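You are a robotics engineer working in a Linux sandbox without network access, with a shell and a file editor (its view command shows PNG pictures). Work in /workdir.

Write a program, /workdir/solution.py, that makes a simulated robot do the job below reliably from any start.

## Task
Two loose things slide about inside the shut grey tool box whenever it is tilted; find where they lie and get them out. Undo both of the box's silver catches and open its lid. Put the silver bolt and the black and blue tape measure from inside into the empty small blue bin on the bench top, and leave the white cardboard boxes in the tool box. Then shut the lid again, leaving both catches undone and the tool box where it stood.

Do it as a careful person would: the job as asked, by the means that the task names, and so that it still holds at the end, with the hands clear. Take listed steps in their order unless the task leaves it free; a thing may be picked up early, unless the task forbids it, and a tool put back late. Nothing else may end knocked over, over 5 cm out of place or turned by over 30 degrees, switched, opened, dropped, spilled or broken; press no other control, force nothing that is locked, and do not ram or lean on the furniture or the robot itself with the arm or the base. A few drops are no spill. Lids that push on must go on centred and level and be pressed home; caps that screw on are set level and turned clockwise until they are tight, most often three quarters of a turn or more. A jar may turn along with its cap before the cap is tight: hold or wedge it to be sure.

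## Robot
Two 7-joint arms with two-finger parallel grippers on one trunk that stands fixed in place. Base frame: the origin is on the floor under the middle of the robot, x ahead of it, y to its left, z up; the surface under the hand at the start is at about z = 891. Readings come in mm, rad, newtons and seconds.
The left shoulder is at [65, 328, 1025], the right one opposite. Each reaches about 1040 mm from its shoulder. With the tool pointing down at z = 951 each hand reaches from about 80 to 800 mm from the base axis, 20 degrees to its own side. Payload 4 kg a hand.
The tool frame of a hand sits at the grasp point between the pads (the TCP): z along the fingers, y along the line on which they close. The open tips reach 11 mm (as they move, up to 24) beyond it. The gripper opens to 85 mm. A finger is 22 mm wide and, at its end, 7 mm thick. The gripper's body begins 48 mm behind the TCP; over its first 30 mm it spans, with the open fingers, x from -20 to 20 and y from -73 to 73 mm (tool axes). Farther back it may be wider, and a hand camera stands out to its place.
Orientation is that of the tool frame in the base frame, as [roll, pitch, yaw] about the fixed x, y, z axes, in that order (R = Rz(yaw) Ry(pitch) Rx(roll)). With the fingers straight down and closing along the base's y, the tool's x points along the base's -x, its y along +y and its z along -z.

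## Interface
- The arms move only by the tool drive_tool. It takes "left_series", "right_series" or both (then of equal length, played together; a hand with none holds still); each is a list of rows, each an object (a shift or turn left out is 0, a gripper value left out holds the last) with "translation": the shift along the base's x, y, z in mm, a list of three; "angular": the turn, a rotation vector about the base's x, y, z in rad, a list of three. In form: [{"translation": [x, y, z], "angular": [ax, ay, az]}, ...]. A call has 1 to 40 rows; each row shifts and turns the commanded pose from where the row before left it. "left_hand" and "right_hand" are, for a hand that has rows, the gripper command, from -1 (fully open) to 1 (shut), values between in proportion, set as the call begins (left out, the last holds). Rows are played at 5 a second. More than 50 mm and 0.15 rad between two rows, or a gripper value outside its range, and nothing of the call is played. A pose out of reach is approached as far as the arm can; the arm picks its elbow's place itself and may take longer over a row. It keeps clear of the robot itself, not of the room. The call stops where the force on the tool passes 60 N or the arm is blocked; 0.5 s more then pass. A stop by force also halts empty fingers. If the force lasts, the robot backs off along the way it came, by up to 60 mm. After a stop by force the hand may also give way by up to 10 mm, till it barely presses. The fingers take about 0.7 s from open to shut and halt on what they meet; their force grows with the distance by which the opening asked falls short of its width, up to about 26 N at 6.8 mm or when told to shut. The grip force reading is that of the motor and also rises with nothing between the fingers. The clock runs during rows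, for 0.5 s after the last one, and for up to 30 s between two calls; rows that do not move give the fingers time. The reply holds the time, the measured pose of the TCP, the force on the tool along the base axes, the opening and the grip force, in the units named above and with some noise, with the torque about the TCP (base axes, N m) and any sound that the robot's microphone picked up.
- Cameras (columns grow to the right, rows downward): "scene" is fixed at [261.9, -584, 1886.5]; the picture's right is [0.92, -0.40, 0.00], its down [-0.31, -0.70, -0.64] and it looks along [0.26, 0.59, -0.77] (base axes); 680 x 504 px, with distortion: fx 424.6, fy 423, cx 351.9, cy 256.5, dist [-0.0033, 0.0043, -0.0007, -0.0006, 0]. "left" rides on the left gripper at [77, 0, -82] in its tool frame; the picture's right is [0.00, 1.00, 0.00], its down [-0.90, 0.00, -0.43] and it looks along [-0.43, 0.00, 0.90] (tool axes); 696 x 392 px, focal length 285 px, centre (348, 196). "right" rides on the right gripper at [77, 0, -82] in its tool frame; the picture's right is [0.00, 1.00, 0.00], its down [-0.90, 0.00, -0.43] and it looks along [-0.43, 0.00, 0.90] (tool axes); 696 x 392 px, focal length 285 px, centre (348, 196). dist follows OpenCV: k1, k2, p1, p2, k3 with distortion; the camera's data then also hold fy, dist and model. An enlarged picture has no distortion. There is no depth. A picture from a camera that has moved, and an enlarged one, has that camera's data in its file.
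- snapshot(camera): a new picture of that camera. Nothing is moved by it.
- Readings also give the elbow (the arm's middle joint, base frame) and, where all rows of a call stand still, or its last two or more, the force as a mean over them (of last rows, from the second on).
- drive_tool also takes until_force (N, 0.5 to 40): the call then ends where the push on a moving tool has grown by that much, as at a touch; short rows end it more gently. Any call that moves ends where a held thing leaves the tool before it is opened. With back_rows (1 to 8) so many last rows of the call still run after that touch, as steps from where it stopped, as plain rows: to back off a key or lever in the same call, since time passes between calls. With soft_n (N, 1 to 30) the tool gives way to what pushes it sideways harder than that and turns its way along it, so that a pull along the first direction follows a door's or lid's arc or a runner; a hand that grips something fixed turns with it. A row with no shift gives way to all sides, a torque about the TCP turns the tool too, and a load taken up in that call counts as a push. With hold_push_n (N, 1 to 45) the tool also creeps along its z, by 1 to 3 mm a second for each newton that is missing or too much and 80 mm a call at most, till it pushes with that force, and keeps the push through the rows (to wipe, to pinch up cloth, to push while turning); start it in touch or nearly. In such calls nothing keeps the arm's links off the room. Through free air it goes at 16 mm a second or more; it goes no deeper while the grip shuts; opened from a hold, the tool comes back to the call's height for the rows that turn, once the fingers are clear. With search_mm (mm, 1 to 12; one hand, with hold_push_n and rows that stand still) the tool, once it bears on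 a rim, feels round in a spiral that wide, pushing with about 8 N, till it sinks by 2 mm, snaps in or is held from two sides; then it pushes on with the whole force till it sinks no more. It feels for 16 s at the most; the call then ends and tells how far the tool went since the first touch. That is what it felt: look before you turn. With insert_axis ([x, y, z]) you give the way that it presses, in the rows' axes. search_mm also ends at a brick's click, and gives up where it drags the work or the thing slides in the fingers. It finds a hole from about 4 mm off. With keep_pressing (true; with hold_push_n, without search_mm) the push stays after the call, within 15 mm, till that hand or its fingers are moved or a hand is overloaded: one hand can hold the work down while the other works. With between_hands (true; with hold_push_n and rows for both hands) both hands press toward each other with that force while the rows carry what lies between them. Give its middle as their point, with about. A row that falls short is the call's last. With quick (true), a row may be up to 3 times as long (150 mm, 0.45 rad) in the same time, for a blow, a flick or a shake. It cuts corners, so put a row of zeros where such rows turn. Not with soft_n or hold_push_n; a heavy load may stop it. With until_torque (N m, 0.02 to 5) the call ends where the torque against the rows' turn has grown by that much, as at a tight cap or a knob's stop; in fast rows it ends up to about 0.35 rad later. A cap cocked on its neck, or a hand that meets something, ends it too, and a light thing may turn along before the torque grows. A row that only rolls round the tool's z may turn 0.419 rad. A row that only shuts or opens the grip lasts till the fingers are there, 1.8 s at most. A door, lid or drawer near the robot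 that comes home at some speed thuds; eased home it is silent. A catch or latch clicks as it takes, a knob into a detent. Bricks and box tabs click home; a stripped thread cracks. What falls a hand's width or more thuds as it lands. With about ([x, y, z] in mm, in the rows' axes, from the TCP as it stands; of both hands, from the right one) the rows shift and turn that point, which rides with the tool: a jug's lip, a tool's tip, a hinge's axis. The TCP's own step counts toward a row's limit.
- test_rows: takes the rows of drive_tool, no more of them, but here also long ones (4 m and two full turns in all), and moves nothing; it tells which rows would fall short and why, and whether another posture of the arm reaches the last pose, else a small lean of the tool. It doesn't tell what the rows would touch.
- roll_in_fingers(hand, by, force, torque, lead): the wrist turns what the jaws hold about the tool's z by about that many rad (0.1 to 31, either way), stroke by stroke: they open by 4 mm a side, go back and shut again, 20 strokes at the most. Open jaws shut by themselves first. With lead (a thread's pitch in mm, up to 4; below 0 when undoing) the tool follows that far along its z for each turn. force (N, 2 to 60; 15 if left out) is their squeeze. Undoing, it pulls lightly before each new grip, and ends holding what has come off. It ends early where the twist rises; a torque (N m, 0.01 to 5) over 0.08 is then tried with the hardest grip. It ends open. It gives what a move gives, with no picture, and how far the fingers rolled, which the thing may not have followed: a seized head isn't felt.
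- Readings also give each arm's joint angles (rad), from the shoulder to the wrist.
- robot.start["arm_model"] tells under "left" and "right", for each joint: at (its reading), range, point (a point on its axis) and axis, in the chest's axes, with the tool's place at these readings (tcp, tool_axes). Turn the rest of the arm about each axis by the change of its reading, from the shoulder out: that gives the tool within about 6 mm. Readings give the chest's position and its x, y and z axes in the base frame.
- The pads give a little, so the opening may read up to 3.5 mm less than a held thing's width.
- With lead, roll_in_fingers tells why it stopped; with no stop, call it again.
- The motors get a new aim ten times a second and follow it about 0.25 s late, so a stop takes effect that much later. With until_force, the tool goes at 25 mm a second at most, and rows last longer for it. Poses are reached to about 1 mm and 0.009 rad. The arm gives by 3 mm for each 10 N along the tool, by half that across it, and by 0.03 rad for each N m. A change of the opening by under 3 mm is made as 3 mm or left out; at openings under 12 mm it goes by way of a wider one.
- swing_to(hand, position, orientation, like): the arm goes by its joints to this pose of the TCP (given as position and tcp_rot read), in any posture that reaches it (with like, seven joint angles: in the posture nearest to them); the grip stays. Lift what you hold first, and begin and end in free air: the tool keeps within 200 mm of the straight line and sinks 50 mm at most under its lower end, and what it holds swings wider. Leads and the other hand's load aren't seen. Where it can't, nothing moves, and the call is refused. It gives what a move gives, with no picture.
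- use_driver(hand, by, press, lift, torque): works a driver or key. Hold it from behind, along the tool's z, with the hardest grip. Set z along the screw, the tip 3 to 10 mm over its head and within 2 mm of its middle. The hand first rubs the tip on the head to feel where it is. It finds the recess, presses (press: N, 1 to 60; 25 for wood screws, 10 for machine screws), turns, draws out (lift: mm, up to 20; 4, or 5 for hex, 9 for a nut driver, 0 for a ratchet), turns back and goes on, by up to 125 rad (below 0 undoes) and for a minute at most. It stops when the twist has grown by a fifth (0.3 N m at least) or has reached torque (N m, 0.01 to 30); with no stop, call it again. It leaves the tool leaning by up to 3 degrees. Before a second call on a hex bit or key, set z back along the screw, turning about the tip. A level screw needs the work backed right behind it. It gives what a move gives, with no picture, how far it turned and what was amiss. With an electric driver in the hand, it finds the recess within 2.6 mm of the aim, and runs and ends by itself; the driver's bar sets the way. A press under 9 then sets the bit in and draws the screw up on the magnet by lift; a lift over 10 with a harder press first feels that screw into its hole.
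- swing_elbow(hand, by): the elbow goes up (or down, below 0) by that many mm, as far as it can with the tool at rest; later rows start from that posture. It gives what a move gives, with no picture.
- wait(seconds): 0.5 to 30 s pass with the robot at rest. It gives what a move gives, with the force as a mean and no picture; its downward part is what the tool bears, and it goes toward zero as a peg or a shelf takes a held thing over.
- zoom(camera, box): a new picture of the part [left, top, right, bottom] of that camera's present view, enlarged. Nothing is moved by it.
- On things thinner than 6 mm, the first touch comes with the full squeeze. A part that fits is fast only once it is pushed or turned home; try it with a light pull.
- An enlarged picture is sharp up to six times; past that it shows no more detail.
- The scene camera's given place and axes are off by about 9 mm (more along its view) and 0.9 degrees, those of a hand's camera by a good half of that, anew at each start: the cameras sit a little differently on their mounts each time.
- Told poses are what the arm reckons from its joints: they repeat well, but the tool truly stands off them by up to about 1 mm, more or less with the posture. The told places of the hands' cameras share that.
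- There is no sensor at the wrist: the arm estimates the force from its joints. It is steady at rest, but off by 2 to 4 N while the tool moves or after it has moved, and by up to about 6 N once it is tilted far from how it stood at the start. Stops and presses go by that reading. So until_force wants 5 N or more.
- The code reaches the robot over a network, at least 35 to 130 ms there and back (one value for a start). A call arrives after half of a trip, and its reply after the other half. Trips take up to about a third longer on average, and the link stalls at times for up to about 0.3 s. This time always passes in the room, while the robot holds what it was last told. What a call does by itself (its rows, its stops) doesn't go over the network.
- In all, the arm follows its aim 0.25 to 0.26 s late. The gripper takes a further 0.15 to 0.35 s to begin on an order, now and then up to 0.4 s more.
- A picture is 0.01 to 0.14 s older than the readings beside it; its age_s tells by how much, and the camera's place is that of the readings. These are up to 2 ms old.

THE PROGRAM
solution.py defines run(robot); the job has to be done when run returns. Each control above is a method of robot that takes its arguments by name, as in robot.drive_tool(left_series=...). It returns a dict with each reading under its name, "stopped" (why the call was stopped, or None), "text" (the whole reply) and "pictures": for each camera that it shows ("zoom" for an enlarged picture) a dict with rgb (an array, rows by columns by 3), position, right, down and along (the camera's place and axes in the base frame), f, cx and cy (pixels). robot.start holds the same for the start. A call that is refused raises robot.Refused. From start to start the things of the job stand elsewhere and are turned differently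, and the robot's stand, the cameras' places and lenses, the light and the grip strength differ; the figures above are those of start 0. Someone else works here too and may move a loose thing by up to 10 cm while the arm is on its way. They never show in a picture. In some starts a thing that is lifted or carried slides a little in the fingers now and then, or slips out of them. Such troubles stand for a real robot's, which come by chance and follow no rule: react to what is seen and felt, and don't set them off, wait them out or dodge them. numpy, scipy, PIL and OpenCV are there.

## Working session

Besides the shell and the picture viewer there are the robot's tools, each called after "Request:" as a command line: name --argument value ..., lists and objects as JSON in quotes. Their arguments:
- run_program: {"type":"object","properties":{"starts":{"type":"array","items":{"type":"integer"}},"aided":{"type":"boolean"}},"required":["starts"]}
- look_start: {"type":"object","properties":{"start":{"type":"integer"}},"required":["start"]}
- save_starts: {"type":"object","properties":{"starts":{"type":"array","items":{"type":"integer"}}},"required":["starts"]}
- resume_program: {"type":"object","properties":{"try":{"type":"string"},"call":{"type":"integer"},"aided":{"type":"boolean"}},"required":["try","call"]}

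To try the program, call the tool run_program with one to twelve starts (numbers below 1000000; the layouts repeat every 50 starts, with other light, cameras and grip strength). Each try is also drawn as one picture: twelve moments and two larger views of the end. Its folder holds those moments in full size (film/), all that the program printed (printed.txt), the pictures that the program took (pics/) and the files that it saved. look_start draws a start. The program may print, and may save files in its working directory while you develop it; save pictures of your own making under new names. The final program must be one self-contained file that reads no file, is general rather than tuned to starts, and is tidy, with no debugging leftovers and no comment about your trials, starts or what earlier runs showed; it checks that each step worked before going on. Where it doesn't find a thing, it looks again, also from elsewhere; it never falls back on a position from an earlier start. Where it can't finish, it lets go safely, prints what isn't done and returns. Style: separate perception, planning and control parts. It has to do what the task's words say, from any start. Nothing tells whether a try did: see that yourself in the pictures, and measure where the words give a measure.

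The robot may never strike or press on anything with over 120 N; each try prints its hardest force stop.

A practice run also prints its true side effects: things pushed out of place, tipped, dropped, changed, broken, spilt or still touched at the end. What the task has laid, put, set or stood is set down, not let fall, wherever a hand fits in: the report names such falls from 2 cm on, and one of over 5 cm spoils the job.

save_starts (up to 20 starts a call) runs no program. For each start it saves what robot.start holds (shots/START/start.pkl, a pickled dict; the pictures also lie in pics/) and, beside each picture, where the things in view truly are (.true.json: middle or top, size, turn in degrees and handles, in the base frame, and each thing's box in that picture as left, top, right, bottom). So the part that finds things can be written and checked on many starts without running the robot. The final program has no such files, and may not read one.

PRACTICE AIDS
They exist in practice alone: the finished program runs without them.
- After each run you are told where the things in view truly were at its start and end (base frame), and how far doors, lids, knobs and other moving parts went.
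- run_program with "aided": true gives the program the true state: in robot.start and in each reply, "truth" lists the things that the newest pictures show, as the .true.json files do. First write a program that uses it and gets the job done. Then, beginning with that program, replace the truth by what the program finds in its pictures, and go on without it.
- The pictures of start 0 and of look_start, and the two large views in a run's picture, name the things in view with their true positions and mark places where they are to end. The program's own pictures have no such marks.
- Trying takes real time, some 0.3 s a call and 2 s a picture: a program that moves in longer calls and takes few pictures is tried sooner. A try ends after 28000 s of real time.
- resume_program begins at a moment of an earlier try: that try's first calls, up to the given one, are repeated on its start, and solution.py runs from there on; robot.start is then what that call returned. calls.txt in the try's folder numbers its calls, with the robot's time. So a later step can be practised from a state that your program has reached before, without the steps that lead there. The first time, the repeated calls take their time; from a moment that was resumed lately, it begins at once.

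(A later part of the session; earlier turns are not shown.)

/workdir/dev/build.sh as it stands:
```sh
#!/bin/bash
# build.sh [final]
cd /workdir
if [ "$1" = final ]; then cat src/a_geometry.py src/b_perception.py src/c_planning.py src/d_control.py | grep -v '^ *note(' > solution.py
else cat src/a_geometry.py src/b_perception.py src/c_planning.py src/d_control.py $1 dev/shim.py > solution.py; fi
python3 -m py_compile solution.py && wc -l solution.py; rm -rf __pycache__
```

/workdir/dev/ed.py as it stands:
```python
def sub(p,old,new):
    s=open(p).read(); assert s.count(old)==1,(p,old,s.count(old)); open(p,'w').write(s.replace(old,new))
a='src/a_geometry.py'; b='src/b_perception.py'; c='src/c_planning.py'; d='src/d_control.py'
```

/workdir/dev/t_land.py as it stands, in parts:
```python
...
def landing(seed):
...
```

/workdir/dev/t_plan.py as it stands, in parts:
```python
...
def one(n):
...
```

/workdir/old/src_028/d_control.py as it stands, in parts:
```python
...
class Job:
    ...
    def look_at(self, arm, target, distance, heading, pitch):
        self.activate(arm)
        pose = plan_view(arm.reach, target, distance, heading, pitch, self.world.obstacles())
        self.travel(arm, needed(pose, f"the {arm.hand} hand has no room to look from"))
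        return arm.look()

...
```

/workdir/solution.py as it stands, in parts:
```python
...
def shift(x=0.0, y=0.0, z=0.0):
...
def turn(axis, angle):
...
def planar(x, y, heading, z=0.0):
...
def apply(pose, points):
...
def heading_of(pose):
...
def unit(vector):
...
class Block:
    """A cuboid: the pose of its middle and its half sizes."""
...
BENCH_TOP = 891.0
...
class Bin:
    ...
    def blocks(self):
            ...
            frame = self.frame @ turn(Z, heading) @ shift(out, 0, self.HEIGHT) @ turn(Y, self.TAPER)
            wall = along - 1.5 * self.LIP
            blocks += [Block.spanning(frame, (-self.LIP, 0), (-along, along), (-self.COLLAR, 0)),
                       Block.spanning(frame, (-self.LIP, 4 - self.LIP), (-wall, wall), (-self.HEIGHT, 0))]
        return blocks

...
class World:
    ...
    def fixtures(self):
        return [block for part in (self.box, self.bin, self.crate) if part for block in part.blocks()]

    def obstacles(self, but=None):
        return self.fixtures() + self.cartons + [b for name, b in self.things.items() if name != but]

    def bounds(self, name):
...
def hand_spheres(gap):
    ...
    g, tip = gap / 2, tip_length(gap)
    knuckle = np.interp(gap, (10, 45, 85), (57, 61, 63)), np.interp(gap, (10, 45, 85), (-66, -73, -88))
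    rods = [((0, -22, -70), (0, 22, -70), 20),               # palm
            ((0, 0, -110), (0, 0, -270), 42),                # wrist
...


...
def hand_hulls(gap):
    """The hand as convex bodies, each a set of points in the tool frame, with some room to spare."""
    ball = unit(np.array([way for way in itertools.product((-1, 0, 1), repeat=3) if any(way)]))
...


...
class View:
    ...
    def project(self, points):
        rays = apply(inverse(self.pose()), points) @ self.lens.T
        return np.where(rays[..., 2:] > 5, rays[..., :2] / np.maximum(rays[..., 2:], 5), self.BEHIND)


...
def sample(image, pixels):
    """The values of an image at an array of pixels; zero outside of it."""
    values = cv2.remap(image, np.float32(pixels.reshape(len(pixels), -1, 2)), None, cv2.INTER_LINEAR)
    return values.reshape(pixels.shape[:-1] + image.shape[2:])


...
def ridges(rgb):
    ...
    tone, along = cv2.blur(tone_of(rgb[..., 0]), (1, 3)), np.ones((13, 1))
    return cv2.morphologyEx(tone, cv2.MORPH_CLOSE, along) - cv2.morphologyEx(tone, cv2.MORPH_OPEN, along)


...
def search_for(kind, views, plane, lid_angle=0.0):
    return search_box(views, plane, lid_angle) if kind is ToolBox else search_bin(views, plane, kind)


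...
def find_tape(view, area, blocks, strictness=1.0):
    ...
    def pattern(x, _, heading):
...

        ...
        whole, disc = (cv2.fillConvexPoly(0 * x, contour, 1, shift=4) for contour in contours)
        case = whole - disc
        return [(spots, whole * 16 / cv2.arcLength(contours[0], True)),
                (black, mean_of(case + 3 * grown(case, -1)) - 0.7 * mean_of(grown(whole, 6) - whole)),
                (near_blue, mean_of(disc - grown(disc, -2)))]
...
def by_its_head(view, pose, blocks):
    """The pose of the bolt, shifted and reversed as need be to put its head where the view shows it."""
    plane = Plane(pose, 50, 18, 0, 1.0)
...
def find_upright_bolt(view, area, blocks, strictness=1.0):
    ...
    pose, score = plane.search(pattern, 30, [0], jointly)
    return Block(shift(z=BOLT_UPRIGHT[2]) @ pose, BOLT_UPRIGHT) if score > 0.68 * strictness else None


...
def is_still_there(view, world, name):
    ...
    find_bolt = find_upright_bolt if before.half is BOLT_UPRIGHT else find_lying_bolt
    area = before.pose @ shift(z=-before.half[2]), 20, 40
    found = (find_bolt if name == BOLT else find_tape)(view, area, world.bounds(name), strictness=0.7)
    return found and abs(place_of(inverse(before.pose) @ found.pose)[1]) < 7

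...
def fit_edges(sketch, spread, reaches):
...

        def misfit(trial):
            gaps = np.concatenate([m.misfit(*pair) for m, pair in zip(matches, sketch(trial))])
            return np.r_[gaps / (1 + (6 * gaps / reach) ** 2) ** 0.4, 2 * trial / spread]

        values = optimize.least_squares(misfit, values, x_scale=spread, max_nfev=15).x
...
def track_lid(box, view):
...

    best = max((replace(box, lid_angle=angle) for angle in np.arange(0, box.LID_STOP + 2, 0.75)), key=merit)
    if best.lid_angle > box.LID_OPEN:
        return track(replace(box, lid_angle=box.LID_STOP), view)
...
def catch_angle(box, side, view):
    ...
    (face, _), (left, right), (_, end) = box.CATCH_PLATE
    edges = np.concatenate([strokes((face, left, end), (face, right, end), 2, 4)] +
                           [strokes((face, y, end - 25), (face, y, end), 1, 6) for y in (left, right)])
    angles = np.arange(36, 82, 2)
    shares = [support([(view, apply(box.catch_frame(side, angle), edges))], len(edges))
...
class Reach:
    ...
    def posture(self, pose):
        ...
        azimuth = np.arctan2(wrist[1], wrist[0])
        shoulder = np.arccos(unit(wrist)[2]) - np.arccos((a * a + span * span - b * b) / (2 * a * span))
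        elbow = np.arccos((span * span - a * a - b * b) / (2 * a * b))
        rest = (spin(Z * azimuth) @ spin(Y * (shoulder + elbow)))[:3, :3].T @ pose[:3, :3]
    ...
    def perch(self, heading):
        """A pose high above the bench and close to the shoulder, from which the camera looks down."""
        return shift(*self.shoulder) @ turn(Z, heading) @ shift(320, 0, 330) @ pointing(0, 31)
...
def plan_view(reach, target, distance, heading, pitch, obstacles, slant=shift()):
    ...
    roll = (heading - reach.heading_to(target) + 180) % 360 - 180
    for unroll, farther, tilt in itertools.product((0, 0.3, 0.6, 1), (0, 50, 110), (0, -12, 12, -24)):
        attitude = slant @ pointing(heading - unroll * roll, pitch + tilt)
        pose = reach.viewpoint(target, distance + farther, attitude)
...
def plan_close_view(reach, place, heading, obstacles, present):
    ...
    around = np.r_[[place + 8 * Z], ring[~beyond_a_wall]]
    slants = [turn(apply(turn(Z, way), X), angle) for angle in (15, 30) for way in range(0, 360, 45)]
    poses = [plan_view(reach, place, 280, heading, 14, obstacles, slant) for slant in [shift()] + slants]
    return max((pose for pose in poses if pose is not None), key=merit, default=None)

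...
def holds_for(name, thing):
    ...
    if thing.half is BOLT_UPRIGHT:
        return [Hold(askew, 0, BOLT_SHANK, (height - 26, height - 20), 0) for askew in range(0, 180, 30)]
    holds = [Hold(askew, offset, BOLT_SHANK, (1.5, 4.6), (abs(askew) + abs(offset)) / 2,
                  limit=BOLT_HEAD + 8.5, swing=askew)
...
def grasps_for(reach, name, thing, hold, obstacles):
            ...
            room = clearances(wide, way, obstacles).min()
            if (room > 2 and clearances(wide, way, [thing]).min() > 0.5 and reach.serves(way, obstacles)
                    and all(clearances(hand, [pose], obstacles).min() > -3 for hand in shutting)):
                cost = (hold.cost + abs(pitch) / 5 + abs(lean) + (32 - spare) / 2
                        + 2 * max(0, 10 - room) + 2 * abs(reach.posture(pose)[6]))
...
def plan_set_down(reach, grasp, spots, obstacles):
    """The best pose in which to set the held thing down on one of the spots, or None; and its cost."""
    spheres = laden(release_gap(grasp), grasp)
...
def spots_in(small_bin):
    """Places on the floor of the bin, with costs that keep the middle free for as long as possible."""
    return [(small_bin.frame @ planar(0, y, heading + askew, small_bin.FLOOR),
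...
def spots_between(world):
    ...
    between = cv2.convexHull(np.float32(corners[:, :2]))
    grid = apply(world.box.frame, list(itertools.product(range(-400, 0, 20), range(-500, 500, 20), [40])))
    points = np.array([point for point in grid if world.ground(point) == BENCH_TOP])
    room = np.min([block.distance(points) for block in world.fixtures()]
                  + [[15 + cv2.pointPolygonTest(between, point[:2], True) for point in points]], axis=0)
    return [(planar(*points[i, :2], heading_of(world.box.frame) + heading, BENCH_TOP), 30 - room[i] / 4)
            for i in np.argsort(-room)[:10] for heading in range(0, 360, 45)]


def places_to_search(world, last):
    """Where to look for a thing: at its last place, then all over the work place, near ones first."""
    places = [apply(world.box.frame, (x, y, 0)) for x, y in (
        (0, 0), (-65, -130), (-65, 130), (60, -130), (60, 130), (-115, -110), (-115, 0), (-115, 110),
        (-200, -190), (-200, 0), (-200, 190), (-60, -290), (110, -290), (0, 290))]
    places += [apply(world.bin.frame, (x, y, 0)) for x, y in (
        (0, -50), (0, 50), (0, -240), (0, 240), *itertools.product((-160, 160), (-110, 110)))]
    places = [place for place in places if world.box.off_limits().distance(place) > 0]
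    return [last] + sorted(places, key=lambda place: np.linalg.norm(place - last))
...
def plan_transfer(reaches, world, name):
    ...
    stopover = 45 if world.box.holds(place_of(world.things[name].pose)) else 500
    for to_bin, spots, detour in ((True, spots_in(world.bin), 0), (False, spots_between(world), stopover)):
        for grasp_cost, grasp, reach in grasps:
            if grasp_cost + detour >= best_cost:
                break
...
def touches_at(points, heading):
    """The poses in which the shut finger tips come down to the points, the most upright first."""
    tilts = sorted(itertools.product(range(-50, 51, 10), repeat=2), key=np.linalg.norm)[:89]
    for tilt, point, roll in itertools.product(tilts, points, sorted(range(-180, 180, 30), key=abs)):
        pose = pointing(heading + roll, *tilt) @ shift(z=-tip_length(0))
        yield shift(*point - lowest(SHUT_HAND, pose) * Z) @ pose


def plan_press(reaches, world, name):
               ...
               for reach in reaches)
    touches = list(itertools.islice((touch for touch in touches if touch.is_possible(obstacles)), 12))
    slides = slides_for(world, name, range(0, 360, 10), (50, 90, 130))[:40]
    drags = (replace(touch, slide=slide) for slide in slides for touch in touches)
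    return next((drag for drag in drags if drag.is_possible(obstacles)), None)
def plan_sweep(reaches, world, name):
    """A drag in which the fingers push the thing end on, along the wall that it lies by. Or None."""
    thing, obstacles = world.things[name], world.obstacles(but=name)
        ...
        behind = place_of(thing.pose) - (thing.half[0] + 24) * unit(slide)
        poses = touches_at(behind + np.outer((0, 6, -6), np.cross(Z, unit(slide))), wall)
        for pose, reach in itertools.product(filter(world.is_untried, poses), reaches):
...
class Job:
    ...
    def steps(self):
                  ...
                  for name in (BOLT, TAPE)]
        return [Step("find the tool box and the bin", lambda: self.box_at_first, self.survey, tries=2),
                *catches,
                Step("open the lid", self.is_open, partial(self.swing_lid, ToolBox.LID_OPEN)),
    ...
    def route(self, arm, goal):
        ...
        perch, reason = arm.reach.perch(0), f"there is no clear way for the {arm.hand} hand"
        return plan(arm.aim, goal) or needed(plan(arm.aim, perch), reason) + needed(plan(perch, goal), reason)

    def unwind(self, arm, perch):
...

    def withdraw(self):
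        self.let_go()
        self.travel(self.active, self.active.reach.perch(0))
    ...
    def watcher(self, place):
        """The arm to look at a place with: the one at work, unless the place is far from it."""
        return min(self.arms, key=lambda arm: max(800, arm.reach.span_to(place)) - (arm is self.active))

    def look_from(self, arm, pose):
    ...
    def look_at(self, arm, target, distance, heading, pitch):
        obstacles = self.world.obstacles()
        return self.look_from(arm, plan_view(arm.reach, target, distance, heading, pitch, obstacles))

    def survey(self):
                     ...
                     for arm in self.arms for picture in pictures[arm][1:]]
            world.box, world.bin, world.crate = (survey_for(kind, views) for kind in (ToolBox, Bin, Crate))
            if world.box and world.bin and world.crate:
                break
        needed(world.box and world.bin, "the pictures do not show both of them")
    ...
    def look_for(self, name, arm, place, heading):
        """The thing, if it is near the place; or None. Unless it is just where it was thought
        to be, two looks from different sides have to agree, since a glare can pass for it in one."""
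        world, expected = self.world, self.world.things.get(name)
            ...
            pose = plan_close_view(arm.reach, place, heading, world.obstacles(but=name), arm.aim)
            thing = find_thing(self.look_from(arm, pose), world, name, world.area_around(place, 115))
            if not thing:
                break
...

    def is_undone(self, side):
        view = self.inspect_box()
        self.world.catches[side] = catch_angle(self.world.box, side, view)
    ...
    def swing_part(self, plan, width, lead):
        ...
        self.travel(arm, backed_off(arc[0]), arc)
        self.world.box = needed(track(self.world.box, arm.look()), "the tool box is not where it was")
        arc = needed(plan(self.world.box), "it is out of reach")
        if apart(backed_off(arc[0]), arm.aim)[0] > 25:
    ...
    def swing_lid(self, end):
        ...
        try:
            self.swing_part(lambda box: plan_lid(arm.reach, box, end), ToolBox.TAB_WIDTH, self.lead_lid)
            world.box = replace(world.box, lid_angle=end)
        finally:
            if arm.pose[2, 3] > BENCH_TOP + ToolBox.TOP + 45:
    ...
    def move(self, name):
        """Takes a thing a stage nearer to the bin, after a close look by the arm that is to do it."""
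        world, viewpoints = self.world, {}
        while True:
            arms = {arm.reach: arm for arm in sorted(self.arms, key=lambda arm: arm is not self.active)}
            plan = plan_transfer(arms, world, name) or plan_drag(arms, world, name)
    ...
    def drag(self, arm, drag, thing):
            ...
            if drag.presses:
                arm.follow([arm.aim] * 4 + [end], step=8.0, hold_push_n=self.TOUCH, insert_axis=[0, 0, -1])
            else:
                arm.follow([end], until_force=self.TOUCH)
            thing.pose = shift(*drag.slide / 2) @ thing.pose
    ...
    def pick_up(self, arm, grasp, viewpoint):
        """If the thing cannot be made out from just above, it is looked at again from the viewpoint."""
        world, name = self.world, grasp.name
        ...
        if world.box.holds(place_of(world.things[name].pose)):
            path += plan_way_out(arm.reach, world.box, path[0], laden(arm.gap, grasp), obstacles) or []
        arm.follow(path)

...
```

```bash
cd /workdir && python3 - <<'E'
exec(open('dev/ed.py').read())
sub(a,'''            wall = along - 1.5 * self.LIP
''','''            wall = (-self.LIP, 4 - self.LIP), (1.5 * self.LIP - along, along - 1.5 * self.LIP)
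''')
sub(a,'Block.spanning(frame, (-self.LIP, 4 - self.LIP), (-wall, wall), (-self.HEIGHT, 0))]','Block.spanning(frame, *wall, (-self.HEIGHT, 0))]')
sub(a,'''        return [block for part in (self.box, self.bin, self.crate) if part for block in part.blocks()]
''','''        parts = filter(None, (self.box, self.bin, self.crate))
        return [block for part in parts for block in part.blocks()]
''')
sub(a,'''        return self.fixtures() + self.cartons + [b for name, b in self.things.items() if name != but]
''','''        others = [thing for name, thing in self.things.items() if name != but]
        return self.fixtures() + self.cartons + others
''')
sub(a,'''    knuckle = np.interp(gap, (10, 45, 85), (57, 61, 63)), np.interp(gap, (10, 45, 85), (-66, -73, -88))
''','''    knuckle = [np.interp(gap, (10, 45, 85), course) for course in ((57, 61, 63), (-66, -73, -88))]
''')
sub(a,'each a set of points in the tool frame, with some room to spare.','each a set of points in the tool frame, with room to spare.')
sub(b,'''        return np.where(rays[..., 2:] > 5, rays[..., :2] / np.maximum(rays[..., 2:], 5), self.BEHIND)
''','''        depths = rays[..., 2:]
        return np.where(depths > 5, rays[..., :2] / np.maximum(depths, 5), self.BEHIND)
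''')
sub(b,'''    values = cv2.remap(image, np.float32(pixels.reshape(len(pixels), -1, 2)), None, cv2.INTER_LINEAR)
''','''    grid = np.float32(pixels.reshape(len(pixels), -1, 2))
    values = cv2.remap(image, grid, None, cv2.INTER_LINEAR)
''')
sub(b,'''    return cv2.morphologyEx(tone, cv2.MORPH_CLOSE, along) - cv2.morphologyEx(tone, cv2.MORPH_OPEN, along)
''','''    return (cv2.morphologyEx(tone, cv2.MORPH_CLOSE, along)
            - cv2.morphologyEx(tone, cv2.MORPH_OPEN, along))
''')
sub(b,'''    return search_box(views, plane, lid_angle) if kind is ToolBox else search_bin(views, plane, kind)
''','''    if kind is ToolBox:
        return search_box(views, plane, lid_angle)
    return search_bin(views, plane, kind)
''')
sub(b,'''        case = whole - disc
''','''        case, halo = whole - disc, grown(whole, 6) - whole
''')
sub(b,'- 0.7 * mean_of(grown(whole, 6) - whole)),','- 0.7 * mean_of(halo)),')
sub(b,'The pose of the bolt, shifted and reversed as need be to put its head where the view shows it.','The pose of the bolt, shifted and reversed so that its head is where the view shows it.')
sub(b,'''    return Block(shift(z=BOLT_UPRIGHT[2]) @ pose, BOLT_UPRIGHT) if score > 0.68 * strictness else None
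''','''    if score <= 0.68 * strictness:
        return None
    return Block(shift(z=BOLT_UPRIGHT[2]) @ pose, BOLT_UPRIGHT)
''')
sub(b,'''    area = before.pose @ shift(z=-before.half[2]), 20, 40
    found = (find_bolt if name == BOLT else find_tape)(view, area, world.bounds(name), strictness=0.7)
''','''    find = find_bolt if name == BOLT else find_tape
    area = before.pose @ shift(z=-before.half[2]), 20, 40
    found = find(view, area, world.bounds(name), strictness=0.7)
''')
sub(b,'''    best = max((replace(box, lid_angle=angle) for angle in np.arange(0, box.LID_STOP + 2, 0.75)), key=merit)
''','''    angles = np.arange(0, box.LID_STOP + 2, 0.75)
    best = max((replace(box, lid_angle=angle) for angle in angles), key=merit)
''')
sub(b,'''    edges = np.concatenate([strokes((face, left, end), (face, right, end), 2, 4)] +
                           [strokes((face, y, end - 25), (face, y, end), 1, 6) for y in (left, right)])
''','''    sides = [strokes((face, y, end - 25), (face, y, end), 1, 6) for y in (left, right)]
    edges = np.concatenate([strokes((face, left, end), (face, right, end), 2, 4)] + sides)
''')
sub(b,'''        def misfit(trial):
            gaps = np.concatenate([m.misfit(*pair) for m, pair in zip(matches, sketch(trial))])
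            return np.r_[gaps / (1 + (6 * gaps / reach) ** 2) ** 0.4, 2 * trial / spread]
''','''        def misfit(guess):
            gaps = np.concatenate([m.misfit(*pair) for m, pair in zip(matches, sketch(guess))])
            return np.r_[gaps / (1 + (6 * gaps / reach) ** 2) ** 0.4, 2 * guess / spread]
''')
sub(c,'''        shoulder = np.arccos(unit(wrist)[2]) - np.arccos((a * a + span * span - b * b) / (2 * a * span))
''','''        shoulder = (np.arccos(unit(wrist)[2])
                    - np.arccos((a * a + span * span - b * b) / (2 * a * span)))
''')
sub(c,'A pose high above the bench and close to the shoulder, from which the camera looks down.','A pose high over the bench and near the shoulder, from which the camera looks down.')
sub(c,'''    for unroll, farther, tilt in itertools.product((0, 0.3, 0.6, 1), (0, 50, 110), (0, -12, 12, -24)):
''','''    concessions = itertools.product((0, 0.3, 0.6, 1), (0, 50, 110), (0, -12, 12, -24))
    for unroll, farther, tilt in concessions:
''')
sub(c,'''    slants = [turn(apply(turn(Z, way), X), angle) for angle in (15, 30) for way in range(0, 360, 45)]
    poses = [plan_view(reach, place, 280, heading, 14, obstacles, slant) for slant in [shift()] + slants]
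''','''    slants = [shift()] + [turn(apply(turn(Z, way), X), angle)
                          for angle in (15, 30) for way in range(0, 360, 45)]
    poses = [plan_view(reach, place, 280, heading, 14, obstacles, slant) for slant in slants]
''')
sub(c,'''        return [Hold(askew, 0, BOLT_SHANK, (height - 26, height - 20), 0) for askew in range(0, 180, 30)]
''','''        tips = height - 26, height - 20
        return [Hold(askew, 0, BOLT_SHANK, tips, 0) for askew in range(0, 180, 30)]
''')
sub(c,'''            if (room > 2 and clearances(wide, way, [thing]).min() > 0.5 and reach.serves(way, obstacles)
''','''            if (room > 2 and clearances(wide, way, [thing]).min() > 0.5
                    and reach.serves(way, obstacles)
''')
sub(c,'The best pose in which to set the held thing down on one of the spots, or None; and its cost.','The best pose that sets the held thing down on one of the spots, or None; and its cost.')
sub(c,'Places on the floor of the bin, with costs that keep the middle free for as long as possible.','Places on the floor of the bin, with costs that leave room for the next thing.')
sub(c,'''    grid = apply(world.box.frame, list(itertools.product(range(-400, 0, 20), range(-500, 500, 20), [40])))
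    points = np.array([point for point in grid if world.ground(point) == BENCH_TOP])
    room = np.min([block.distance(points) for block in world.fixtures()]
                  + [[15 + cv2.pointPolygonTest(between, point[:2], True) for point in points]], axis=0)
    return [(planar(*points[i, :2], heading_of(world.box.frame) + heading, BENCH_TOP), 30 - room[i] / 4)
            for i in np.argsort(-room)[:10] for heading in range(0, 360, 45)]
''','''    grid = [apply(world.box.frame, (x, y, 40))
            for x in range(-400, 0, 20) for y in range(-500, 500, 20)]
    points = np.array([point for point in grid if world.ground(point) == BENCH_TOP])
    inside = [15 + cv2.pointPolygonTest(between, point[:2], True) for point in points]
    room = np.min([block.distance(points) for block in world.fixtures()] + [inside], axis=0)
    headings = heading_of(world.box.frame) + np.arange(0, 360, 45)
    return [(planar(*points[i, :2], heading, BENCH_TOP), 30 - room[i] / 4)
            for i in np.argsort(-room)[:10] for heading in headings]
''')
sub(c,'''    """Where to look for a thing: at its last place, then all over the work place, near ones first."""
    places = [apply(world.box.frame, (x, y, 0)) for x, y in (
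        (0, 0), (-65, -130), (-65, 130), (60, -130), (60, 130), (-115, -110), (-115, 0), (-115, 110),
        (-200, -190), (-200, 0), (-200, 190), (-60, -290), (110, -290), (0, 290))]
    places += [apply(world.bin.frame, (x, y, 0)) for x, y in (
        (0, -50), (0, 50), (0, -240), (0, 240), *itertools.product((-160, 160), (-110, 110)))]
''','''    """Where to look for a thing: at its last place, then in and around the tool box and the bin,
    nearest first."""
    in_box = [(0, 0), *itertools.product((-65, 60), (-130, 130))]
    around_box = [(-115, -110), (-115, 0), (-115, 110), (-200, -190), (-200, 0), (-200, 190),
                  (-60, -290), (110, -290), (0, 290)]
    in_bin = [(0, -50), (0, 50)]
    around_bin = [(0, -240), (0, 240), *itertools.product((-160, 160), (-110, 110))]
    places = ([apply(world.box.frame, (x, y, 0)) for x, y in in_box + around_box]
              + [apply(world.bin.frame, (x, y, 0)) for x, y in in_bin + around_bin])
''')
sub(c,'''    for to_bin, spots, detour in ((True, spots_in(world.bin), 0), (False, spots_between(world), stopover)):
''','''    for to_bin, spots, detour in ((True, spots_in(world.bin), 0),
                                  (False, spots_between(world), stopover)):
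''')
sub(c,'''    tilts = sorted(itertools.product(range(-50, 51, 10), repeat=2), key=np.linalg.norm)[:89]
    for tilt, point, roll in itertools.product(tilts, points, sorted(range(-180, 180, 30), key=abs)):
''','''    tilts = sorted(itertools.product(range(-50, 51, 10), repeat=2), key=np.linalg.norm)
    tilts = [tilt for tilt in tilts if np.linalg.norm(tilt) < 52]
    rolls = sorted(range(-180, 180, 30), key=abs)
    for tilt, point, roll in itertools.product(tilts, points, rolls):
''')
sub(c,'''    touches = list(itertools.islice((touch for touch in touches if touch.is_possible(obstacles)), 12))
''','''    possible = (touch for touch in touches if touch.is_possible(obstacles))
    outsets = list(itertools.islice(possible, 12))
''')
sub(c,'for slide in slides for touch in touches)','for slide in slides for touch in outsets)')
sub(c,'A drag in which the fingers push the thing end on, along the wall that it lies by. Or None.','A drag in which the fingers push the thing end on, along the nearest wall. Or None.')
sub(d,'''        return [Step("find the tool box and the bin", lambda: self.box_at_first, self.survey, tries=2),
''','''        return [Step("find the tool box and the bin", self.is_surveyed, self.survey, tries=2),
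''')
sub(d,'''    def is_undone(self, side):
''','''    def is_surveyed(self):
        return self.box_at_first is not None

    def is_undone(self, side):
''')
sub(d,'''        return plan(arm.aim, goal) or needed(plan(arm.aim, perch), reason) + needed(plan(perch, goal), reason)
''','''        return (plan(arm.aim, goal)
                or needed(plan(arm.aim, perch), reason) + needed(plan(perch, goal), reason))
''')
sub(d,'''        return min(self.arms, key=lambda arm: max(800, arm.reach.span_to(place)) - (arm is self.active))
''','''        return min(self.arms_in_turn(), key=lambda arm: max(800, arm.reach.span_to(place)))
''')
sub(d,'''    def withdraw(self):
''','''    def arms_in_turn(self):
        return sorted(self.arms, key=lambda arm: arm is not self.active)

    def withdraw(self):
''')
sub(d,'''{arm.reach: arm for arm in sorted(self.arms, key=lambda arm: arm is not self.active)}''','''{arm.reach: arm for arm in self.arms_in_turn()}''')
sub(d,'''        obstacles = self.world.obstacles()
        return self.look_from(arm, plan_view(arm.reach, target, distance, heading, pitch, obstacles))
''','''        pose = plan_view(arm.reach, target, distance, heading, pitch, self.world.obstacles())
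        return self.look_from(arm, pose)
''')
sub(d,'''            world.box, world.bin, world.crate = (survey_for(kind, views) for kind in (ToolBox, Bin, Crate))
            if world.box and world.bin and world.crate:
''','''            parts = [survey_for(kind, views) for kind in (ToolBox, Bin, Crate)]
            world.box, world.bin, world.crate = parts
            if all(parts):
''')
sub(d,'to be, two looks from different sides have to agree, since a glare can pass for it in one.','to be, looks from two sides have to agree, since a glare can pass for it in one.')
sub(d,'''            thing = find_thing(self.look_from(arm, pose), world, name, world.area_around(place, 115))
''','''            view = self.look_from(arm, pose)
            thing = find_thing(view, world, name, world.area_around(place, 115))
''')
sub(d,'''        self.world.box = needed(track(self.world.box, arm.look()), "the tool box is not where it was")
''','''        box = track(self.world.box, arm.look())
        self.world.box = needed(box, "the tool box is not where it was")
''')
sub(d,'''            self.swing_part(lambda box: plan_lid(arm.reach, box, end), ToolBox.TAB_WIDTH, self.lead_lid)
''','''            self.swing_part(lambda box: plan_lid(arm.reach, box, end),
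                            ToolBox.TAB_WIDTH, self.lead_lid)
''')
sub(d,'Takes a thing a stage nearer to the bin, after a close look by the arm that is to do it.','Takes a thing a stage nearer to the bin, after a close look by the arm that does so.')
sub(d,'''                arm.follow([arm.aim] * 4 + [end], step=8.0, hold_push_n=self.TOUCH, insert_axis=[0, 0, -1])
''','''                arm.follow([arm.aim] * 4 + [end], step=8.0,
                           hold_push_n=self.TOUCH, insert_axis=[0, 0, -1])
''')
sub(d,'If the thing cannot be made out from just above, it is looked at again from the viewpoint.','A thing that cannot be made out from just above is checked from the viewpoint again.')
sub(d,'''            path += plan_way_out(arm.reach, world.box, path[0], laden(arm.gap, grasp), obstacles) or []
''','''            spheres = laden(arm.gap, grasp)
            path += plan_way_out(arm.reach, world.box, path[0], spheres, obstacles) or []
''')
E
dev/build.sh final; awk 'length>100' solution.py; export OMP_NUM_THREADS=1 OPENBLAS_NUM_THREADS=1; python3 dev/t_plan.py | sed 's/##/\n/g' | grep -c -E "FAIL|STUCK|NOWAY"; python3 dev/t_land.py 14 54 26; cp -r src old/src_036; cp solution.py old/solution_036.py
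```

```text
1999 solution.py
0
Counter({'drag': 2, 'FAIL': 1})
54 15 FAIL -6,-209,177 bin195,309 NONE
14 7 drag -225,-306,2 bin-37,136 R dragP t44 [16. 89.]
26 43 drag -115,-87,92 bin89,440 L dragP t40 [-32.  38.]
```

```bash
cd /workdir && cat > /tmp/q.py <<'E'
import sys; sys.argv=sys.argv[:1]
exec(open('dev/t_land.py').read())
for seed in (54,14):
    n,w,R,q,b,h=landing(seed); thing=w.things[BOLT]; ob=w.obstacles(but=BOLT)
    wall = heading_of(min(ob, key=lambda block: block.distance(place_of(thing.pose))).pose)
    print(seed,wall,[s.round()[:2] for s in slides_for(w,BOLT,wall+np.arange(0,360,90),range(70,350,50),0)])
    for slide in [s for s in slides_for(w,BOLT,wall+np.arange(0,360,90),range(70,350,50)) if abs(unit(s) @ thing.pose[:3, 0]) > 0.8]:
        behind = place_of(thing.pose) - (thing.half[0] + 24) * unit(slide)
        print(slide.round()[:2],[(o,next((int(np.degrees(np.arccos(-p[2,2]))) for p in touches_at([behind+o*np.cross(Z,unit(slide))],wall) for r in R if Drag(r,p,slide,False).is_possible(ob)),None)) for o in (0,3,-3,6,-6)])
E
export OMP_NUM_THREADS=1 OPENBLAS_NUM_THREADS=1; python3 /tmp/q.py
```

```text
54 0.0 [array([ -0., -70.]), array([  -0., -120.]), array([-170.,    0.]), array([-220.,    0.]), array([270.,   0.]), array([320.,   0.]), array([220.,   0.]), array([  -0., -170.]), array([-120.,    0.])]
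[-170.    0.] [(0, None), (3, 31), (-3, None), (6, None), (-6, None)]
[-220.    0.] [(0, None), (3, 31), (-3, None), (6, None), (-6, None)]
[270.   0.] [(0, None), (3, None), (-3, None), (6, None), (-6, None)]
[320.   0.] [(0, None), (3, None), (-3, None), (6, None), (-6, None)]
[220.   0.] [(0, None), (3, None), (-3, None), (6, None), (-6, None)]
[-120.    0.] [(0, None), (3, 31), (-3, None), (6, None), (-6, None)]
[70.  0.] [(0, None), (3, None), (-3, 22), (6, None), (-6, 31)]
[-70.   0.] [(0, None), (3, 27), (-3, None), (6, 41), (-6, None)]
[120.   0.] [(0, None), (3, None), (-3, None), (6, None), (-6, None)]
[170.   0.] [(0, None), (3, None), (-3, None), (6, None), (-6, None)]
14 92.0 [array([ -4., 120.]), array([-2., 70.]), array([ -6., 170.]), array([ -8., 220.]), array([ -9., 270.]), array([-11., 320.])]
[70.  2.] [(0, 43), (3, 35), (-3, 49), (6, 31), (-6, None)]
```

```bash
cd /workdir && python3 - <<'E'
exec(open('dev/ed.py').read())
sub(c,'np.outer((0, 6, -6)','np.outer((0, 3, -3, 6, -6)')
E
dev/build.sh final; awk 'length>100' solution.py; rm -rf old/src_036; cp -r src old/src_036; cp solution.py old/solution_036.py; md5sum solution.py
```

```text
1999 solution.py
f4e8ab7e67af3a81a00e6865acc709e4  solution.py
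```

Request:
run_program --starts '[700,701,702,703,704,705,706,707,708,709,720,727]'

```text
start 700: the program ran to its end; ended at 329 s after 154 calls; force stops 0; side effects: none; picture: runs/036_start700/film.png
truly, at the start (base frame, mm): left tool box catch middle [534.0, 260.0, 1009.0], turned to 0.0 degrees (shut 0.0, open 80.0); right tool box catch middle [534.0, 40.0, 1009.0], turned to 0.0 degrees (shut 0.0, open 80.0); tool box lid middle [648.0, 150.0, 1057.0], turned to -0.0 degrees (shut 0.0, open 105.0); small storage bin middle [479.0, -338.0, 966.0], turned 177.0 degrees; tool box middle [653.0, 150.0, 954.0], turned -90.0 degrees
truly, at the end (base frame, mm): left tool box catch middle [519.0, 261.0, 979.0], turned to 80.0 degrees (shut 0.0, open 80.0); right tool box catch middle [519.0, 41.0, 979.0], turned to 80.0 degrees (shut 0.0, open 80.0); tool box lid middle [647.0, 151.0, 1057.0], turned to -0.0 degrees (shut 0.0, open 105.0); bolt middle [478.0, -368.0, 904.0], turned -95.0 degrees; small storage bin middle [479.0, -338.0, 966.0], turned 177.0 degrees; tape measure middle [485.0, -279.0, 928.0], turned -74.0 degrees
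truly, parts that move: left tool box catch turns from 0 (shut) to 80 (open) degrees: 0 at the start, 0 to 80 on the way, 80 at the end; right tool box catch turns from 0 (shut) to 80 (open) degrees: 0 at the start, 0 to 80 on the way, 80 at the end; tool box lid turns from 0 (shut) to 105 (open) degrees: -0 at the start, -0 to 105 on the way, -0 at the end
All steps are done. The tool box stands 1 mm and 0 degrees from where it stood.

start 701: the program ran to its end; ended at 365 s after 165 calls; force stops 0; side effects: none; picture: runs/036_start701/film.png
truly, at the start (base frame, mm): left tool box catch middle [534.0, 310.0, 1009.0], turned to 0.0 degrees (shut 0.0, open 80.0); right tool box catch middle [534.0, 90.0, 1009.0], turned to 0.0 degrees (shut 0.0, open 80.0); tool box lid middle [648.0, 200.0, 1057.0], turned to -0.0 degrees (shut 0.0, open 105.0); small storage bin middle [470.0, -388.0, 966.0], turned 10.0 degrees; tool box middle [653.0, 200.0, 954.0], turned -90.0 degrees
truly, at the end (base frame, mm): left tool box catch middle [519.0, 310.0, 979.0], turned to 80.0 degrees (shut 0.0, open 80.0); right tool box catch middle [519.0, 90.0, 979.0], turned to 80.0 degrees (shut 0.0, open 80.0); tool box lid middle [648.0, 200.0, 1057.0], turned to -0.0 degrees (shut 0.0, open 105.0); bolt middle [471.0, -388.0, 904.0], turned -82.0 degrees; small storage bin middle [470.0, -388.0, 966.0], turned 10.0 degrees; tape measure middle [459.0, -314.0, 928.0], turned -80.0 degrees
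truly, parts that move: left tool box catch turns from 0 (shut) to 80 (open) degrees: 0 at the start, 0 to 80 on the way, 80 at the end; right tool box catch turns from 0 (shut) to 80 (open) degrees: 0 at the start, 0 to 80 on the way, 80 at the end; tool box lid turns from 0 (shut) to 105 (open) degrees: -0 at the start, -0 to 105 on the way, -0 at the end
All steps are done. The tool box stands 2 mm and 1 degrees from where it stood.

start 702: the program ran to its end; ended at 262 s after 138 calls; force stops 0; side effects: none; picture: runs/036_start702/film.png
truly, at the start (base frame, mm): left tool box catch middle [434.0, 310.0, 1009.0], turned to 0.0 degrees (shut 0.0, open 80.0); right tool box catch middle [434.0, 90.0, 1009.0], turned to 0.0 degrees (shut 0.0, open 80.0); tool box lid middle [548.0, 200.0, 1057.0], turned to -0.0 degrees (shut 0.0, open 105.0); small storage bin middle [345.0, -317.0, 966.0], turned 168.0 degrees; tool box middle [553.0, 200.0, 954.0], turned -90.0 degrees
truly, at the end (base frame, mm): left tool box catch middle [419.0, 311.0, 979.0], turned to 80.0 degrees (shut 0.0, open 80.0); right tool box catch middle [419.0, 91.0, 979.0], turned to 80.0 degrees (shut 0.0, open 80.0); tool box lid middle [547.0, 201.0, 1057.0], turned to -0.0 degrees (shut 0.0, open 105.0); bolt middle [356.0, -273.0, 904.0], turned -104.0 degrees; small storage bin middle [345.0, -317.0, 966.0], turned 168.0 degrees; tape measure middle [335.0, -364.0, 928.0], turned -103.0 degrees
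truly, parts that move: left tool box catch turns from 0 (shut) to 80 (open) degrees: 0 at the start, 0 to 80 on the way, 80 at the end; right tool box catch turns from 0 (shut) to 80 (open) degrees: 0 at the start, 0 to 80 on the way, 80 at the end; tool box lid turns from 0 (shut) to 105 (open) degrees: -0 at the start, -0 to 105 on the way, -0 at the end
All steps are done. The tool box stands 2 mm and 0 degrees from where it stood.

start 703: the program ran to its end; ended at 330 s after 171 calls; force stops 0; side effects: none; picture: runs/036_start703/film.png
truly, at the start (base frame, mm): left tool box catch middle [434.0, 310.0, 1009.0], turned to 0.0 degrees (shut 0.0, open 80.0); right tool box catch middle [434.0, 90.0, 1009.0], turned to 0.0 degrees (shut 0.0, open 80.0); tool box lid middle [548.0, 200.0, 1057.0], turned to -0.0 degrees (shut 0.0, open 105.0); small storage bin middle [331.0, -326.0, 966.0], turned -3.0 degrees; tool box middle [553.0, 200.0, 954.0], turned -90.0 degrees
truly, at the end (base frame, mm): left tool box catch middle [420.0, 310.0, 979.0], turned to 80.0 degrees (shut 0.0, open 80.0); right tool box catch middle [419.0, 90.0, 979.0], turned to 80.0 degrees (shut 0.0, open 80.0); tool box lid middle [548.0, 200.0, 1057.0], turned to -0.0 degrees (shut 0.0, open 105.0); bolt middle [334.0, -294.0, 903.0], turned -90.0 degrees; small storage bin middle [331.0, -326.0, 966.0], turned -3.0 degrees; tape measure middle [328.0, -374.0, 928.0], turned -93.0 degrees
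truly, parts that move: left tool box catch turns from 0 (shut) to 80 (open) degrees: 0 at the start, 0 to 80 on the way, 80 at the end; right tool box catch turns from 0 (shut) to 80 (open) degrees: 0 at the start, 0 to 80 on the way, 80 at the end; tool box lid turns from 0 (shut) to 105 (open) degrees: -0 at the start, -0 to 105 on the way, -0 at the end
While trying to put the bolt into the bin: the bolt slipped out of the fingers.
While trying to put the bolt into the bin: the bolt slipped out of the fingers.
All steps are done. The tool box stands 0 mm and 1 degrees from where it stood.

start 704: the program ran to its end; ended at 262 s after 138 calls; force stops 0; side effects: none; picture: runs/036_start704/film.png
truly, at the start (base frame, mm): left tool box catch middle [484.0, 310.0, 1009.0], turned to 0.0 degrees (shut 0.0, open 80.0); right tool box catch middle [484.0, 90.0, 1009.0], turned to 0.0 degrees (shut 0.0, open 80.0); tool box lid middle [598.0, 200.0, 1057.0], turned to -0.0 degrees (shut 0.0, open 105.0); small storage bin middle [423.0, -210.0, 966.0], turned -13.0 degrees; tool box middle [603.0, 200.0, 954.0], turned -90.0 degrees
truly, at the end (base frame, mm): left tool box catch middle [469.0, 310.0, 979.0], turned to 80.0 degrees (shut 0.0, open 80.0); right tool box catch middle [469.0, 90.0, 979.0], turned to 80.0 degrees (shut 0.0, open 80.0); tool box lid middle [598.0, 200.0, 1057.0], turned to -0.0 degrees (shut 0.0, open 105.0); bolt middle [416.0, -240.0, 904.0], turned -103.0 degrees; small storage bin middle [423.0, -210.0, 966.0], turned -13.0 degrees; tape measure middle [435.0, -153.0, 928.0], turned -102.0 degrees
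truly, parts that move: left tool box catch turns from 0 (shut) to 80 (open) degrees: 0 at the start, 0 to 80 on the way, 80 at the end; right tool box catch turns from 0 (shut) to 80 (open) degrees: 0 at the start, 0 to 80 on the way, 80 at the end; tool box lid turns from 0 (shut) to 105 (open) degrees: -0 at the start, -0 to 105 on the way, -0 at the end
All steps are done. The tool box stands 1 mm and 0 degrees from where it stood.

start 705: the program ran to its end; ended at 299 s after 157 calls; force stops 0; side effects: none; picture: runs/036_start705/film.png
truly, at the start (base frame, mm): left tool box catch middle [484.0, 360.0, 1009.0], turned to 0.0 degrees (shut 0.0, open 80.0); right tool box catch middle [484.0, 140.0, 1009.0], turned to 0.0 degrees (shut 0.0, open 80.0); tool box lid middle [598.0, 250.0, 1057.0], turned to -0.0 degrees (shut 0.0, open 105.0); small storage bin middle [379.0, -175.0, 966.0], turned 0.0 degrees
truly, at the end (base frame, mm): left tool box catch middle [469.0, 360.0, 979.0], turned to 80.0 degrees (shut 0.0, open 80.0); right tool box catch middle [469.0, 140.0, 979.0], turned to 80.0 degrees (shut 0.0, open 80.0); tool box lid middle [598.0, 250.0, 1057.0], turned to -0.0 degrees (shut 0.0, open 105.0); small storage bin middle [379.0, -175.0, 966.0], turned 0.0 degrees; tape measure middle [379.0, -217.0, 928.0], turned 70.0 degrees
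truly, parts that move: left tool box catch turns from 0 (shut) to 80 (open) degrees: 0 at the start, 0 to 80 on the way, 80 at the end; right tool box catch turns from 0 (shut) to 80 (open) degrees: 0 at the start, 0 to 80 on the way, 80 at the end; tool box lid turns from 0 (shut) to 105 (open) degrees: -0 at the start, -0 to 105 on the way, -0 at the end
All steps are done. The tool box stands 1 mm and 0 degrees from where it stood.

start 706: the program ran to its end; ended at 485 s after 224 calls; force stops 0; side effects: none; picture: runs/036_start706/film.png
truly, at the start (base frame, mm): left tool box catch middle [534.0, 260.0, 1009.0], turned to 0.0 degrees (shut 0.0, open 80.0); right tool box catch middle [534.0, 40.0, 1009.0], turned to 0.0 degrees (shut 0.0, open 80.0); tool box lid middle [648.0, 150.0, 1057.0], turned to -0.0 degrees (shut 0.0, open 105.0); small storage bin middle [478.0, -420.0, 966.0], turned 6.0 degrees; tool box middle [653.0, 150.0, 954.0], turned -90.0 degrees
truly, at the end (base frame, mm): left tool box catch middle [519.0, 261.0, 979.0], turned to 80.0 degrees (shut 0.0, open 80.0); right tool box catch middle [518.0, 41.0, 979.0], turned to 80.0 degrees (shut 0.0, open 80.0); tool box lid middle [647.0, 151.0, 1057.0], turned to -0.0 degrees (shut 0.0, open 105.0); bolt middle [472.0, -378.0, 902.0], turned -88.0 degrees; small storage bin middle [478.0, -420.0, 966.0], turned 6.0 degrees; tape measure middle [483.0, -462.0, 928.0], turned 96.0 degrees
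truly, parts that move: left tool box catch turns from 0 (shut) to 80 (open) degrees: 0 at the start, 0 to 80 on the way, 80 at the end; right tool box catch turns from 0 (shut) to 80 (open) degrees: 0 at the start, 0 to 80 on the way, 80 at the end; tool box lid turns from 0 (shut) to 105 (open) degrees: -0 at the start, -0 to 105 on the way, -0 at the end
While trying to put the bolt into the bin: the bolt slipped out of the fingers.
While trying to put the bolt into the bin: the bolt slipped out of the fingers.
All steps are done. The tool box stands 1 mm and 0 degrees from where it stood.

start 707: the program ran to its end; ended at 263 s after 138 calls; force stops 0; side effects: none; picture: runs/036_start707/film.png
truly, at the start (base frame, mm): left tool box catch middle [434.0, 310.0, 1009.0], turned to 0.0 degrees (shut 0.0, open 80.0); right tool box catch middle [434.0, 90.0, 1009.0], turned to 0.0 degrees (shut 0.0, open 80.0); tool box lid middle [548.0, 200.0, 1057.0], turned to -0.0 degrees (shut 0.0, open 105.0); small storage bin middle [362.0, -243.0, 966.0], turned 2.0 degrees; tool box middle [553.0, 200.0, 954.0], turned -90.0 degrees
truly, at the end (base frame, mm): left tool box catch middle [419.0, 310.0, 979.0], turned to 80.0 degrees (shut 0.0, open 80.0); right tool box catch middle [420.0, 90.0, 979.0], turned to 80.0 degrees (shut 0.0, open 80.0); tool box lid middle [548.0, 200.0, 1057.0], turned to -0.0 degrees (shut 0.0, open 105.0); bolt middle [364.0, -273.0, 904.0], turned -89.0 degrees; small storage bin middle [362.0, -243.0, 966.0], turned 2.0 degrees; tape measure middle [358.0, -184.0, 928.0], turned -88.0 degrees
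truly, parts that move: left tool box catch turns from 0 (shut) to 80 (open) degrees: 0 at the start, 0 to 80 on the way, 80 at the end; right tool box catch turns from 0 (shut) to 80 (open) degrees: 0 at the start, 0 to 80 on the way, 80 at the end; tool box lid turns from 0 (shut) to 105 (open) degrees: -0 at the start, -0 to 105 on the way, -0 at the end
All steps are done. The tool box stands 1 mm and 0 degrees from where it stood.

start 708: the program ran to its end; ended at 343 s after 157 calls; force stops 0; side effects: none; picture: runs/036_start708/film.png
truly, at the start (base frame, mm): left tool box catch middle [484.0, 260.0, 1009.0], turned to 0.0 degrees (shut 0.0, open 80.0); right tool box catch middle [484.0, 40.0, 1009.0], turned to 0.0 degrees (shut 0.0, open 80.0); tool box lid middle [598.0, 150.0, 1057.0], turned to -0.0 degrees (shut 0.0, open 105.0); small storage bin middle [434.0, -463.0, 966.0], turned 6.0 degrees; tool box middle [603.0, 150.0, 954.0], turned -90.0 degrees
truly, at the end (base frame, mm): left tool box catch middle [469.0, 260.0, 979.0], turned to 80.0 degrees (shut 0.0, open 80.0); right tool box catch middle [469.0, 40.0, 979.0], turned to 80.0 degrees (shut 0.0, open 80.0); tool box lid middle [597.0, 150.0, 1057.0], turned to -0.0 degrees (shut 0.0, open 105.0); bolt middle [429.0, -415.0, 904.0], turned -86.0 degrees; small storage bin middle [434.0, -463.0, 966.0], turned 6.0 degrees; tape measure middle [438.0, -506.0, 928.0], turned 95.0 degrees
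truly, parts that move: left tool box catch turns from 0 (shut) to 80 (open) degrees: 0 at the start, 0 to 80 on the way, 80 at the end; right tool box catch turns from 0 (shut) to 80 (open) degrees: 0 at the start, 0 to 80 on the way, 80 at the end; tool box lid turns from 0 (shut) to 105 (open) degrees: -0 at the start, -0 to 105 on the way, -0 at the end
All steps are done. The tool box stands 0 mm and 0 degrees from where it stood.

start 709: the program ran to its end; ended at 272 s after 139 calls; force stops 0; side effects: none; picture: runs/036_start709/film.png
truly, at the start (base frame, mm): left tool box catch middle [484.0, 360.0, 1009.0], turned to 0.0 degrees (shut 0.0, open 80.0); right tool box catch middle [484.0, 140.0, 1009.0], turned to 0.0 degrees (shut 0.0, open 80.0); tool box lid middle [598.0, 250.0, 1057.0], turned to -0.0 degrees (shut 0.0, open 105.0); small storage bin middle [419.0, -169.0, 966.0], turned -5.0 degrees
truly, at the end (base frame, mm): left tool box catch middle [469.0, 360.0, 979.0], turned to 80.0 degrees (shut 0.0, open 80.0); right tool box catch middle [469.0, 140.0, 979.0], turned to 80.0 degrees (shut 0.0, open 80.0); tool box lid middle [598.0, 250.0, 1057.0], turned to -0.0 degrees (shut 0.0, open 105.0); bolt middle [421.0, -125.0, 904.0], turned -95.0 degrees; small storage bin middle [419.0, -169.0, 966.0], turned -5.0 degrees; tape measure middle [417.0, -211.0, 928.0], turned 66.0 degrees
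truly, parts that move: left tool box catch turns from 0 (shut) to 80 (open) degrees: 0 at the start, 0 to 80 on the way, 80 at the end; right tool box catch turns from 0 (shut) to 80 (open) degrees: 0 at the start, 0 to 80 on the way, 80 at the end; tool box lid turns from 0 (shut) to 105 (open) degrees: -0 at the start, -0 to 105 on the way, -0 at the end
All steps are done. The tool box stands 2 mm and 1 degrees from where it stood.

start 720: the program ran to its end; ended at 1730 s after 733 calls; force stops 0; side effects: stray bolt on the floor; picture: runs/036_start720/film.png
truly, at the start (base frame, mm): left tool box catch middle [477.0, 208.0, 1009.0], turned to 0.0 degrees (shut 0.0, open 80.0); right tool box catch middle [632.0, 52.0, 1009.0], turned to 0.0 degrees (shut 0.0, open 80.0); tool box lid middle [635.0, 210.0, 1057.0], turned to -0.0 degrees (shut 0.0, open 105.0); small storage bin middle [789.0, -242.0, 966.0], turned -128.0 degrees; tool box middle [639.0, 215.0, 954.0], turned -45.0 degrees
truly, at the end (base frame, mm): left tool box catch middle [468.0, 197.0, 979.0], turned to 80.0 degrees (shut 0.0, open 80.0); right tool box catch middle [624.0, 42.0, 979.0], turned to 80.0 degrees (shut 0.0, open 80.0); tool box lid middle [762.0, 336.0, 1110.0], turned to 105.0 degrees (shut 0.0, open 105.0); small storage bin middle [787.0, -244.0, 966.0], turned -126.0 degrees; tape measure middle [938.0, 105.0, 924.0], turned -16.0 degrees
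truly, parts that move: left tool box catch turns from 0 (shut) to 80 (open) degrees: 0 at the start, 0 to 80 on the way, 80 at the end; right tool box catch turns from 0 (shut) to 80 (open) degrees: 0 at the start, 0 to 80 on the way, 80 at the end; tool box lid turns from 0 (shut) to 105 (open) degrees: -0 at the start, -0 to 105 on the way, 105 at the end
While trying to put the bolt into the bin: the bolt slipped out of the fingers.
While trying to put the bolt into the bin: the pictures do not show the bolt.
While trying to put the bolt into the bin: the pictures do not show the bolt.
Stopped: it did not take effect. Not done: put the tape measure into the bin; put the bolt into the bin; shut the lid; see that the left catch is still undone; see that the right catch is still undone.

start 727: the program ran to its end; ended at 288 s after 151 calls; force stops 0; side effects: none; picture: runs/036_start727/film.png
truly, at the start (base frame, mm): left tool box catch middle [123.0, 632.0, 1009.0], turned to 0.0 degrees (shut 0.0, open 80.0); right tool box catch middle [279.0, 477.0, 1009.0], turned to 0.0 degrees (shut 0.0, open 80.0); tool box lid middle [281.0, 635.0, 1057.0], turned to -0.0 degrees (shut 0.0, open 105.0); small storage bin middle [530.0, 126.0, 966.0], turned 37.0 degrees; tool box middle [285.0, 639.0, 954.0], turned -45.0 degrees
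truly, at the end (base frame, mm): left tool box catch middle [112.0, 622.0, 979.0], turned to 80.0 degrees (shut 0.0, open 80.0); right tool box catch middle [268.0, 466.0, 979.0], turned to 80.0 degrees (shut 0.0, open 80.0); tool box lid middle [281.0, 635.0, 1057.0], turned to -0.0 degrees (shut 0.0, open 105.0); bolt middle [503.0, 168.0, 904.0], turned 125.0 degrees; small storage bin middle [530.0, 126.0, 966.0], turned 36.0 degrees; tape measure middle [548.0, 105.0, 928.0], turned 126.0 degrees
truly, parts that move: left tool box catch turns from 0 (shut) to 80 (open) degrees: 0 at the start, 0 to 80 on the way, 80 at the end; right tool box catch turns from 0 (shut) to 80 (open) degrees: 0 at the start, 0 to 80 on the way, 80 at the end; tool box lid turns from 0 (shut) to 105 (open) degrees: -0 at the start, -0 to 105 on the way, -0 at the end
All steps are done. The tool box stands 1 mm and 0 degrees from where it stood.
```

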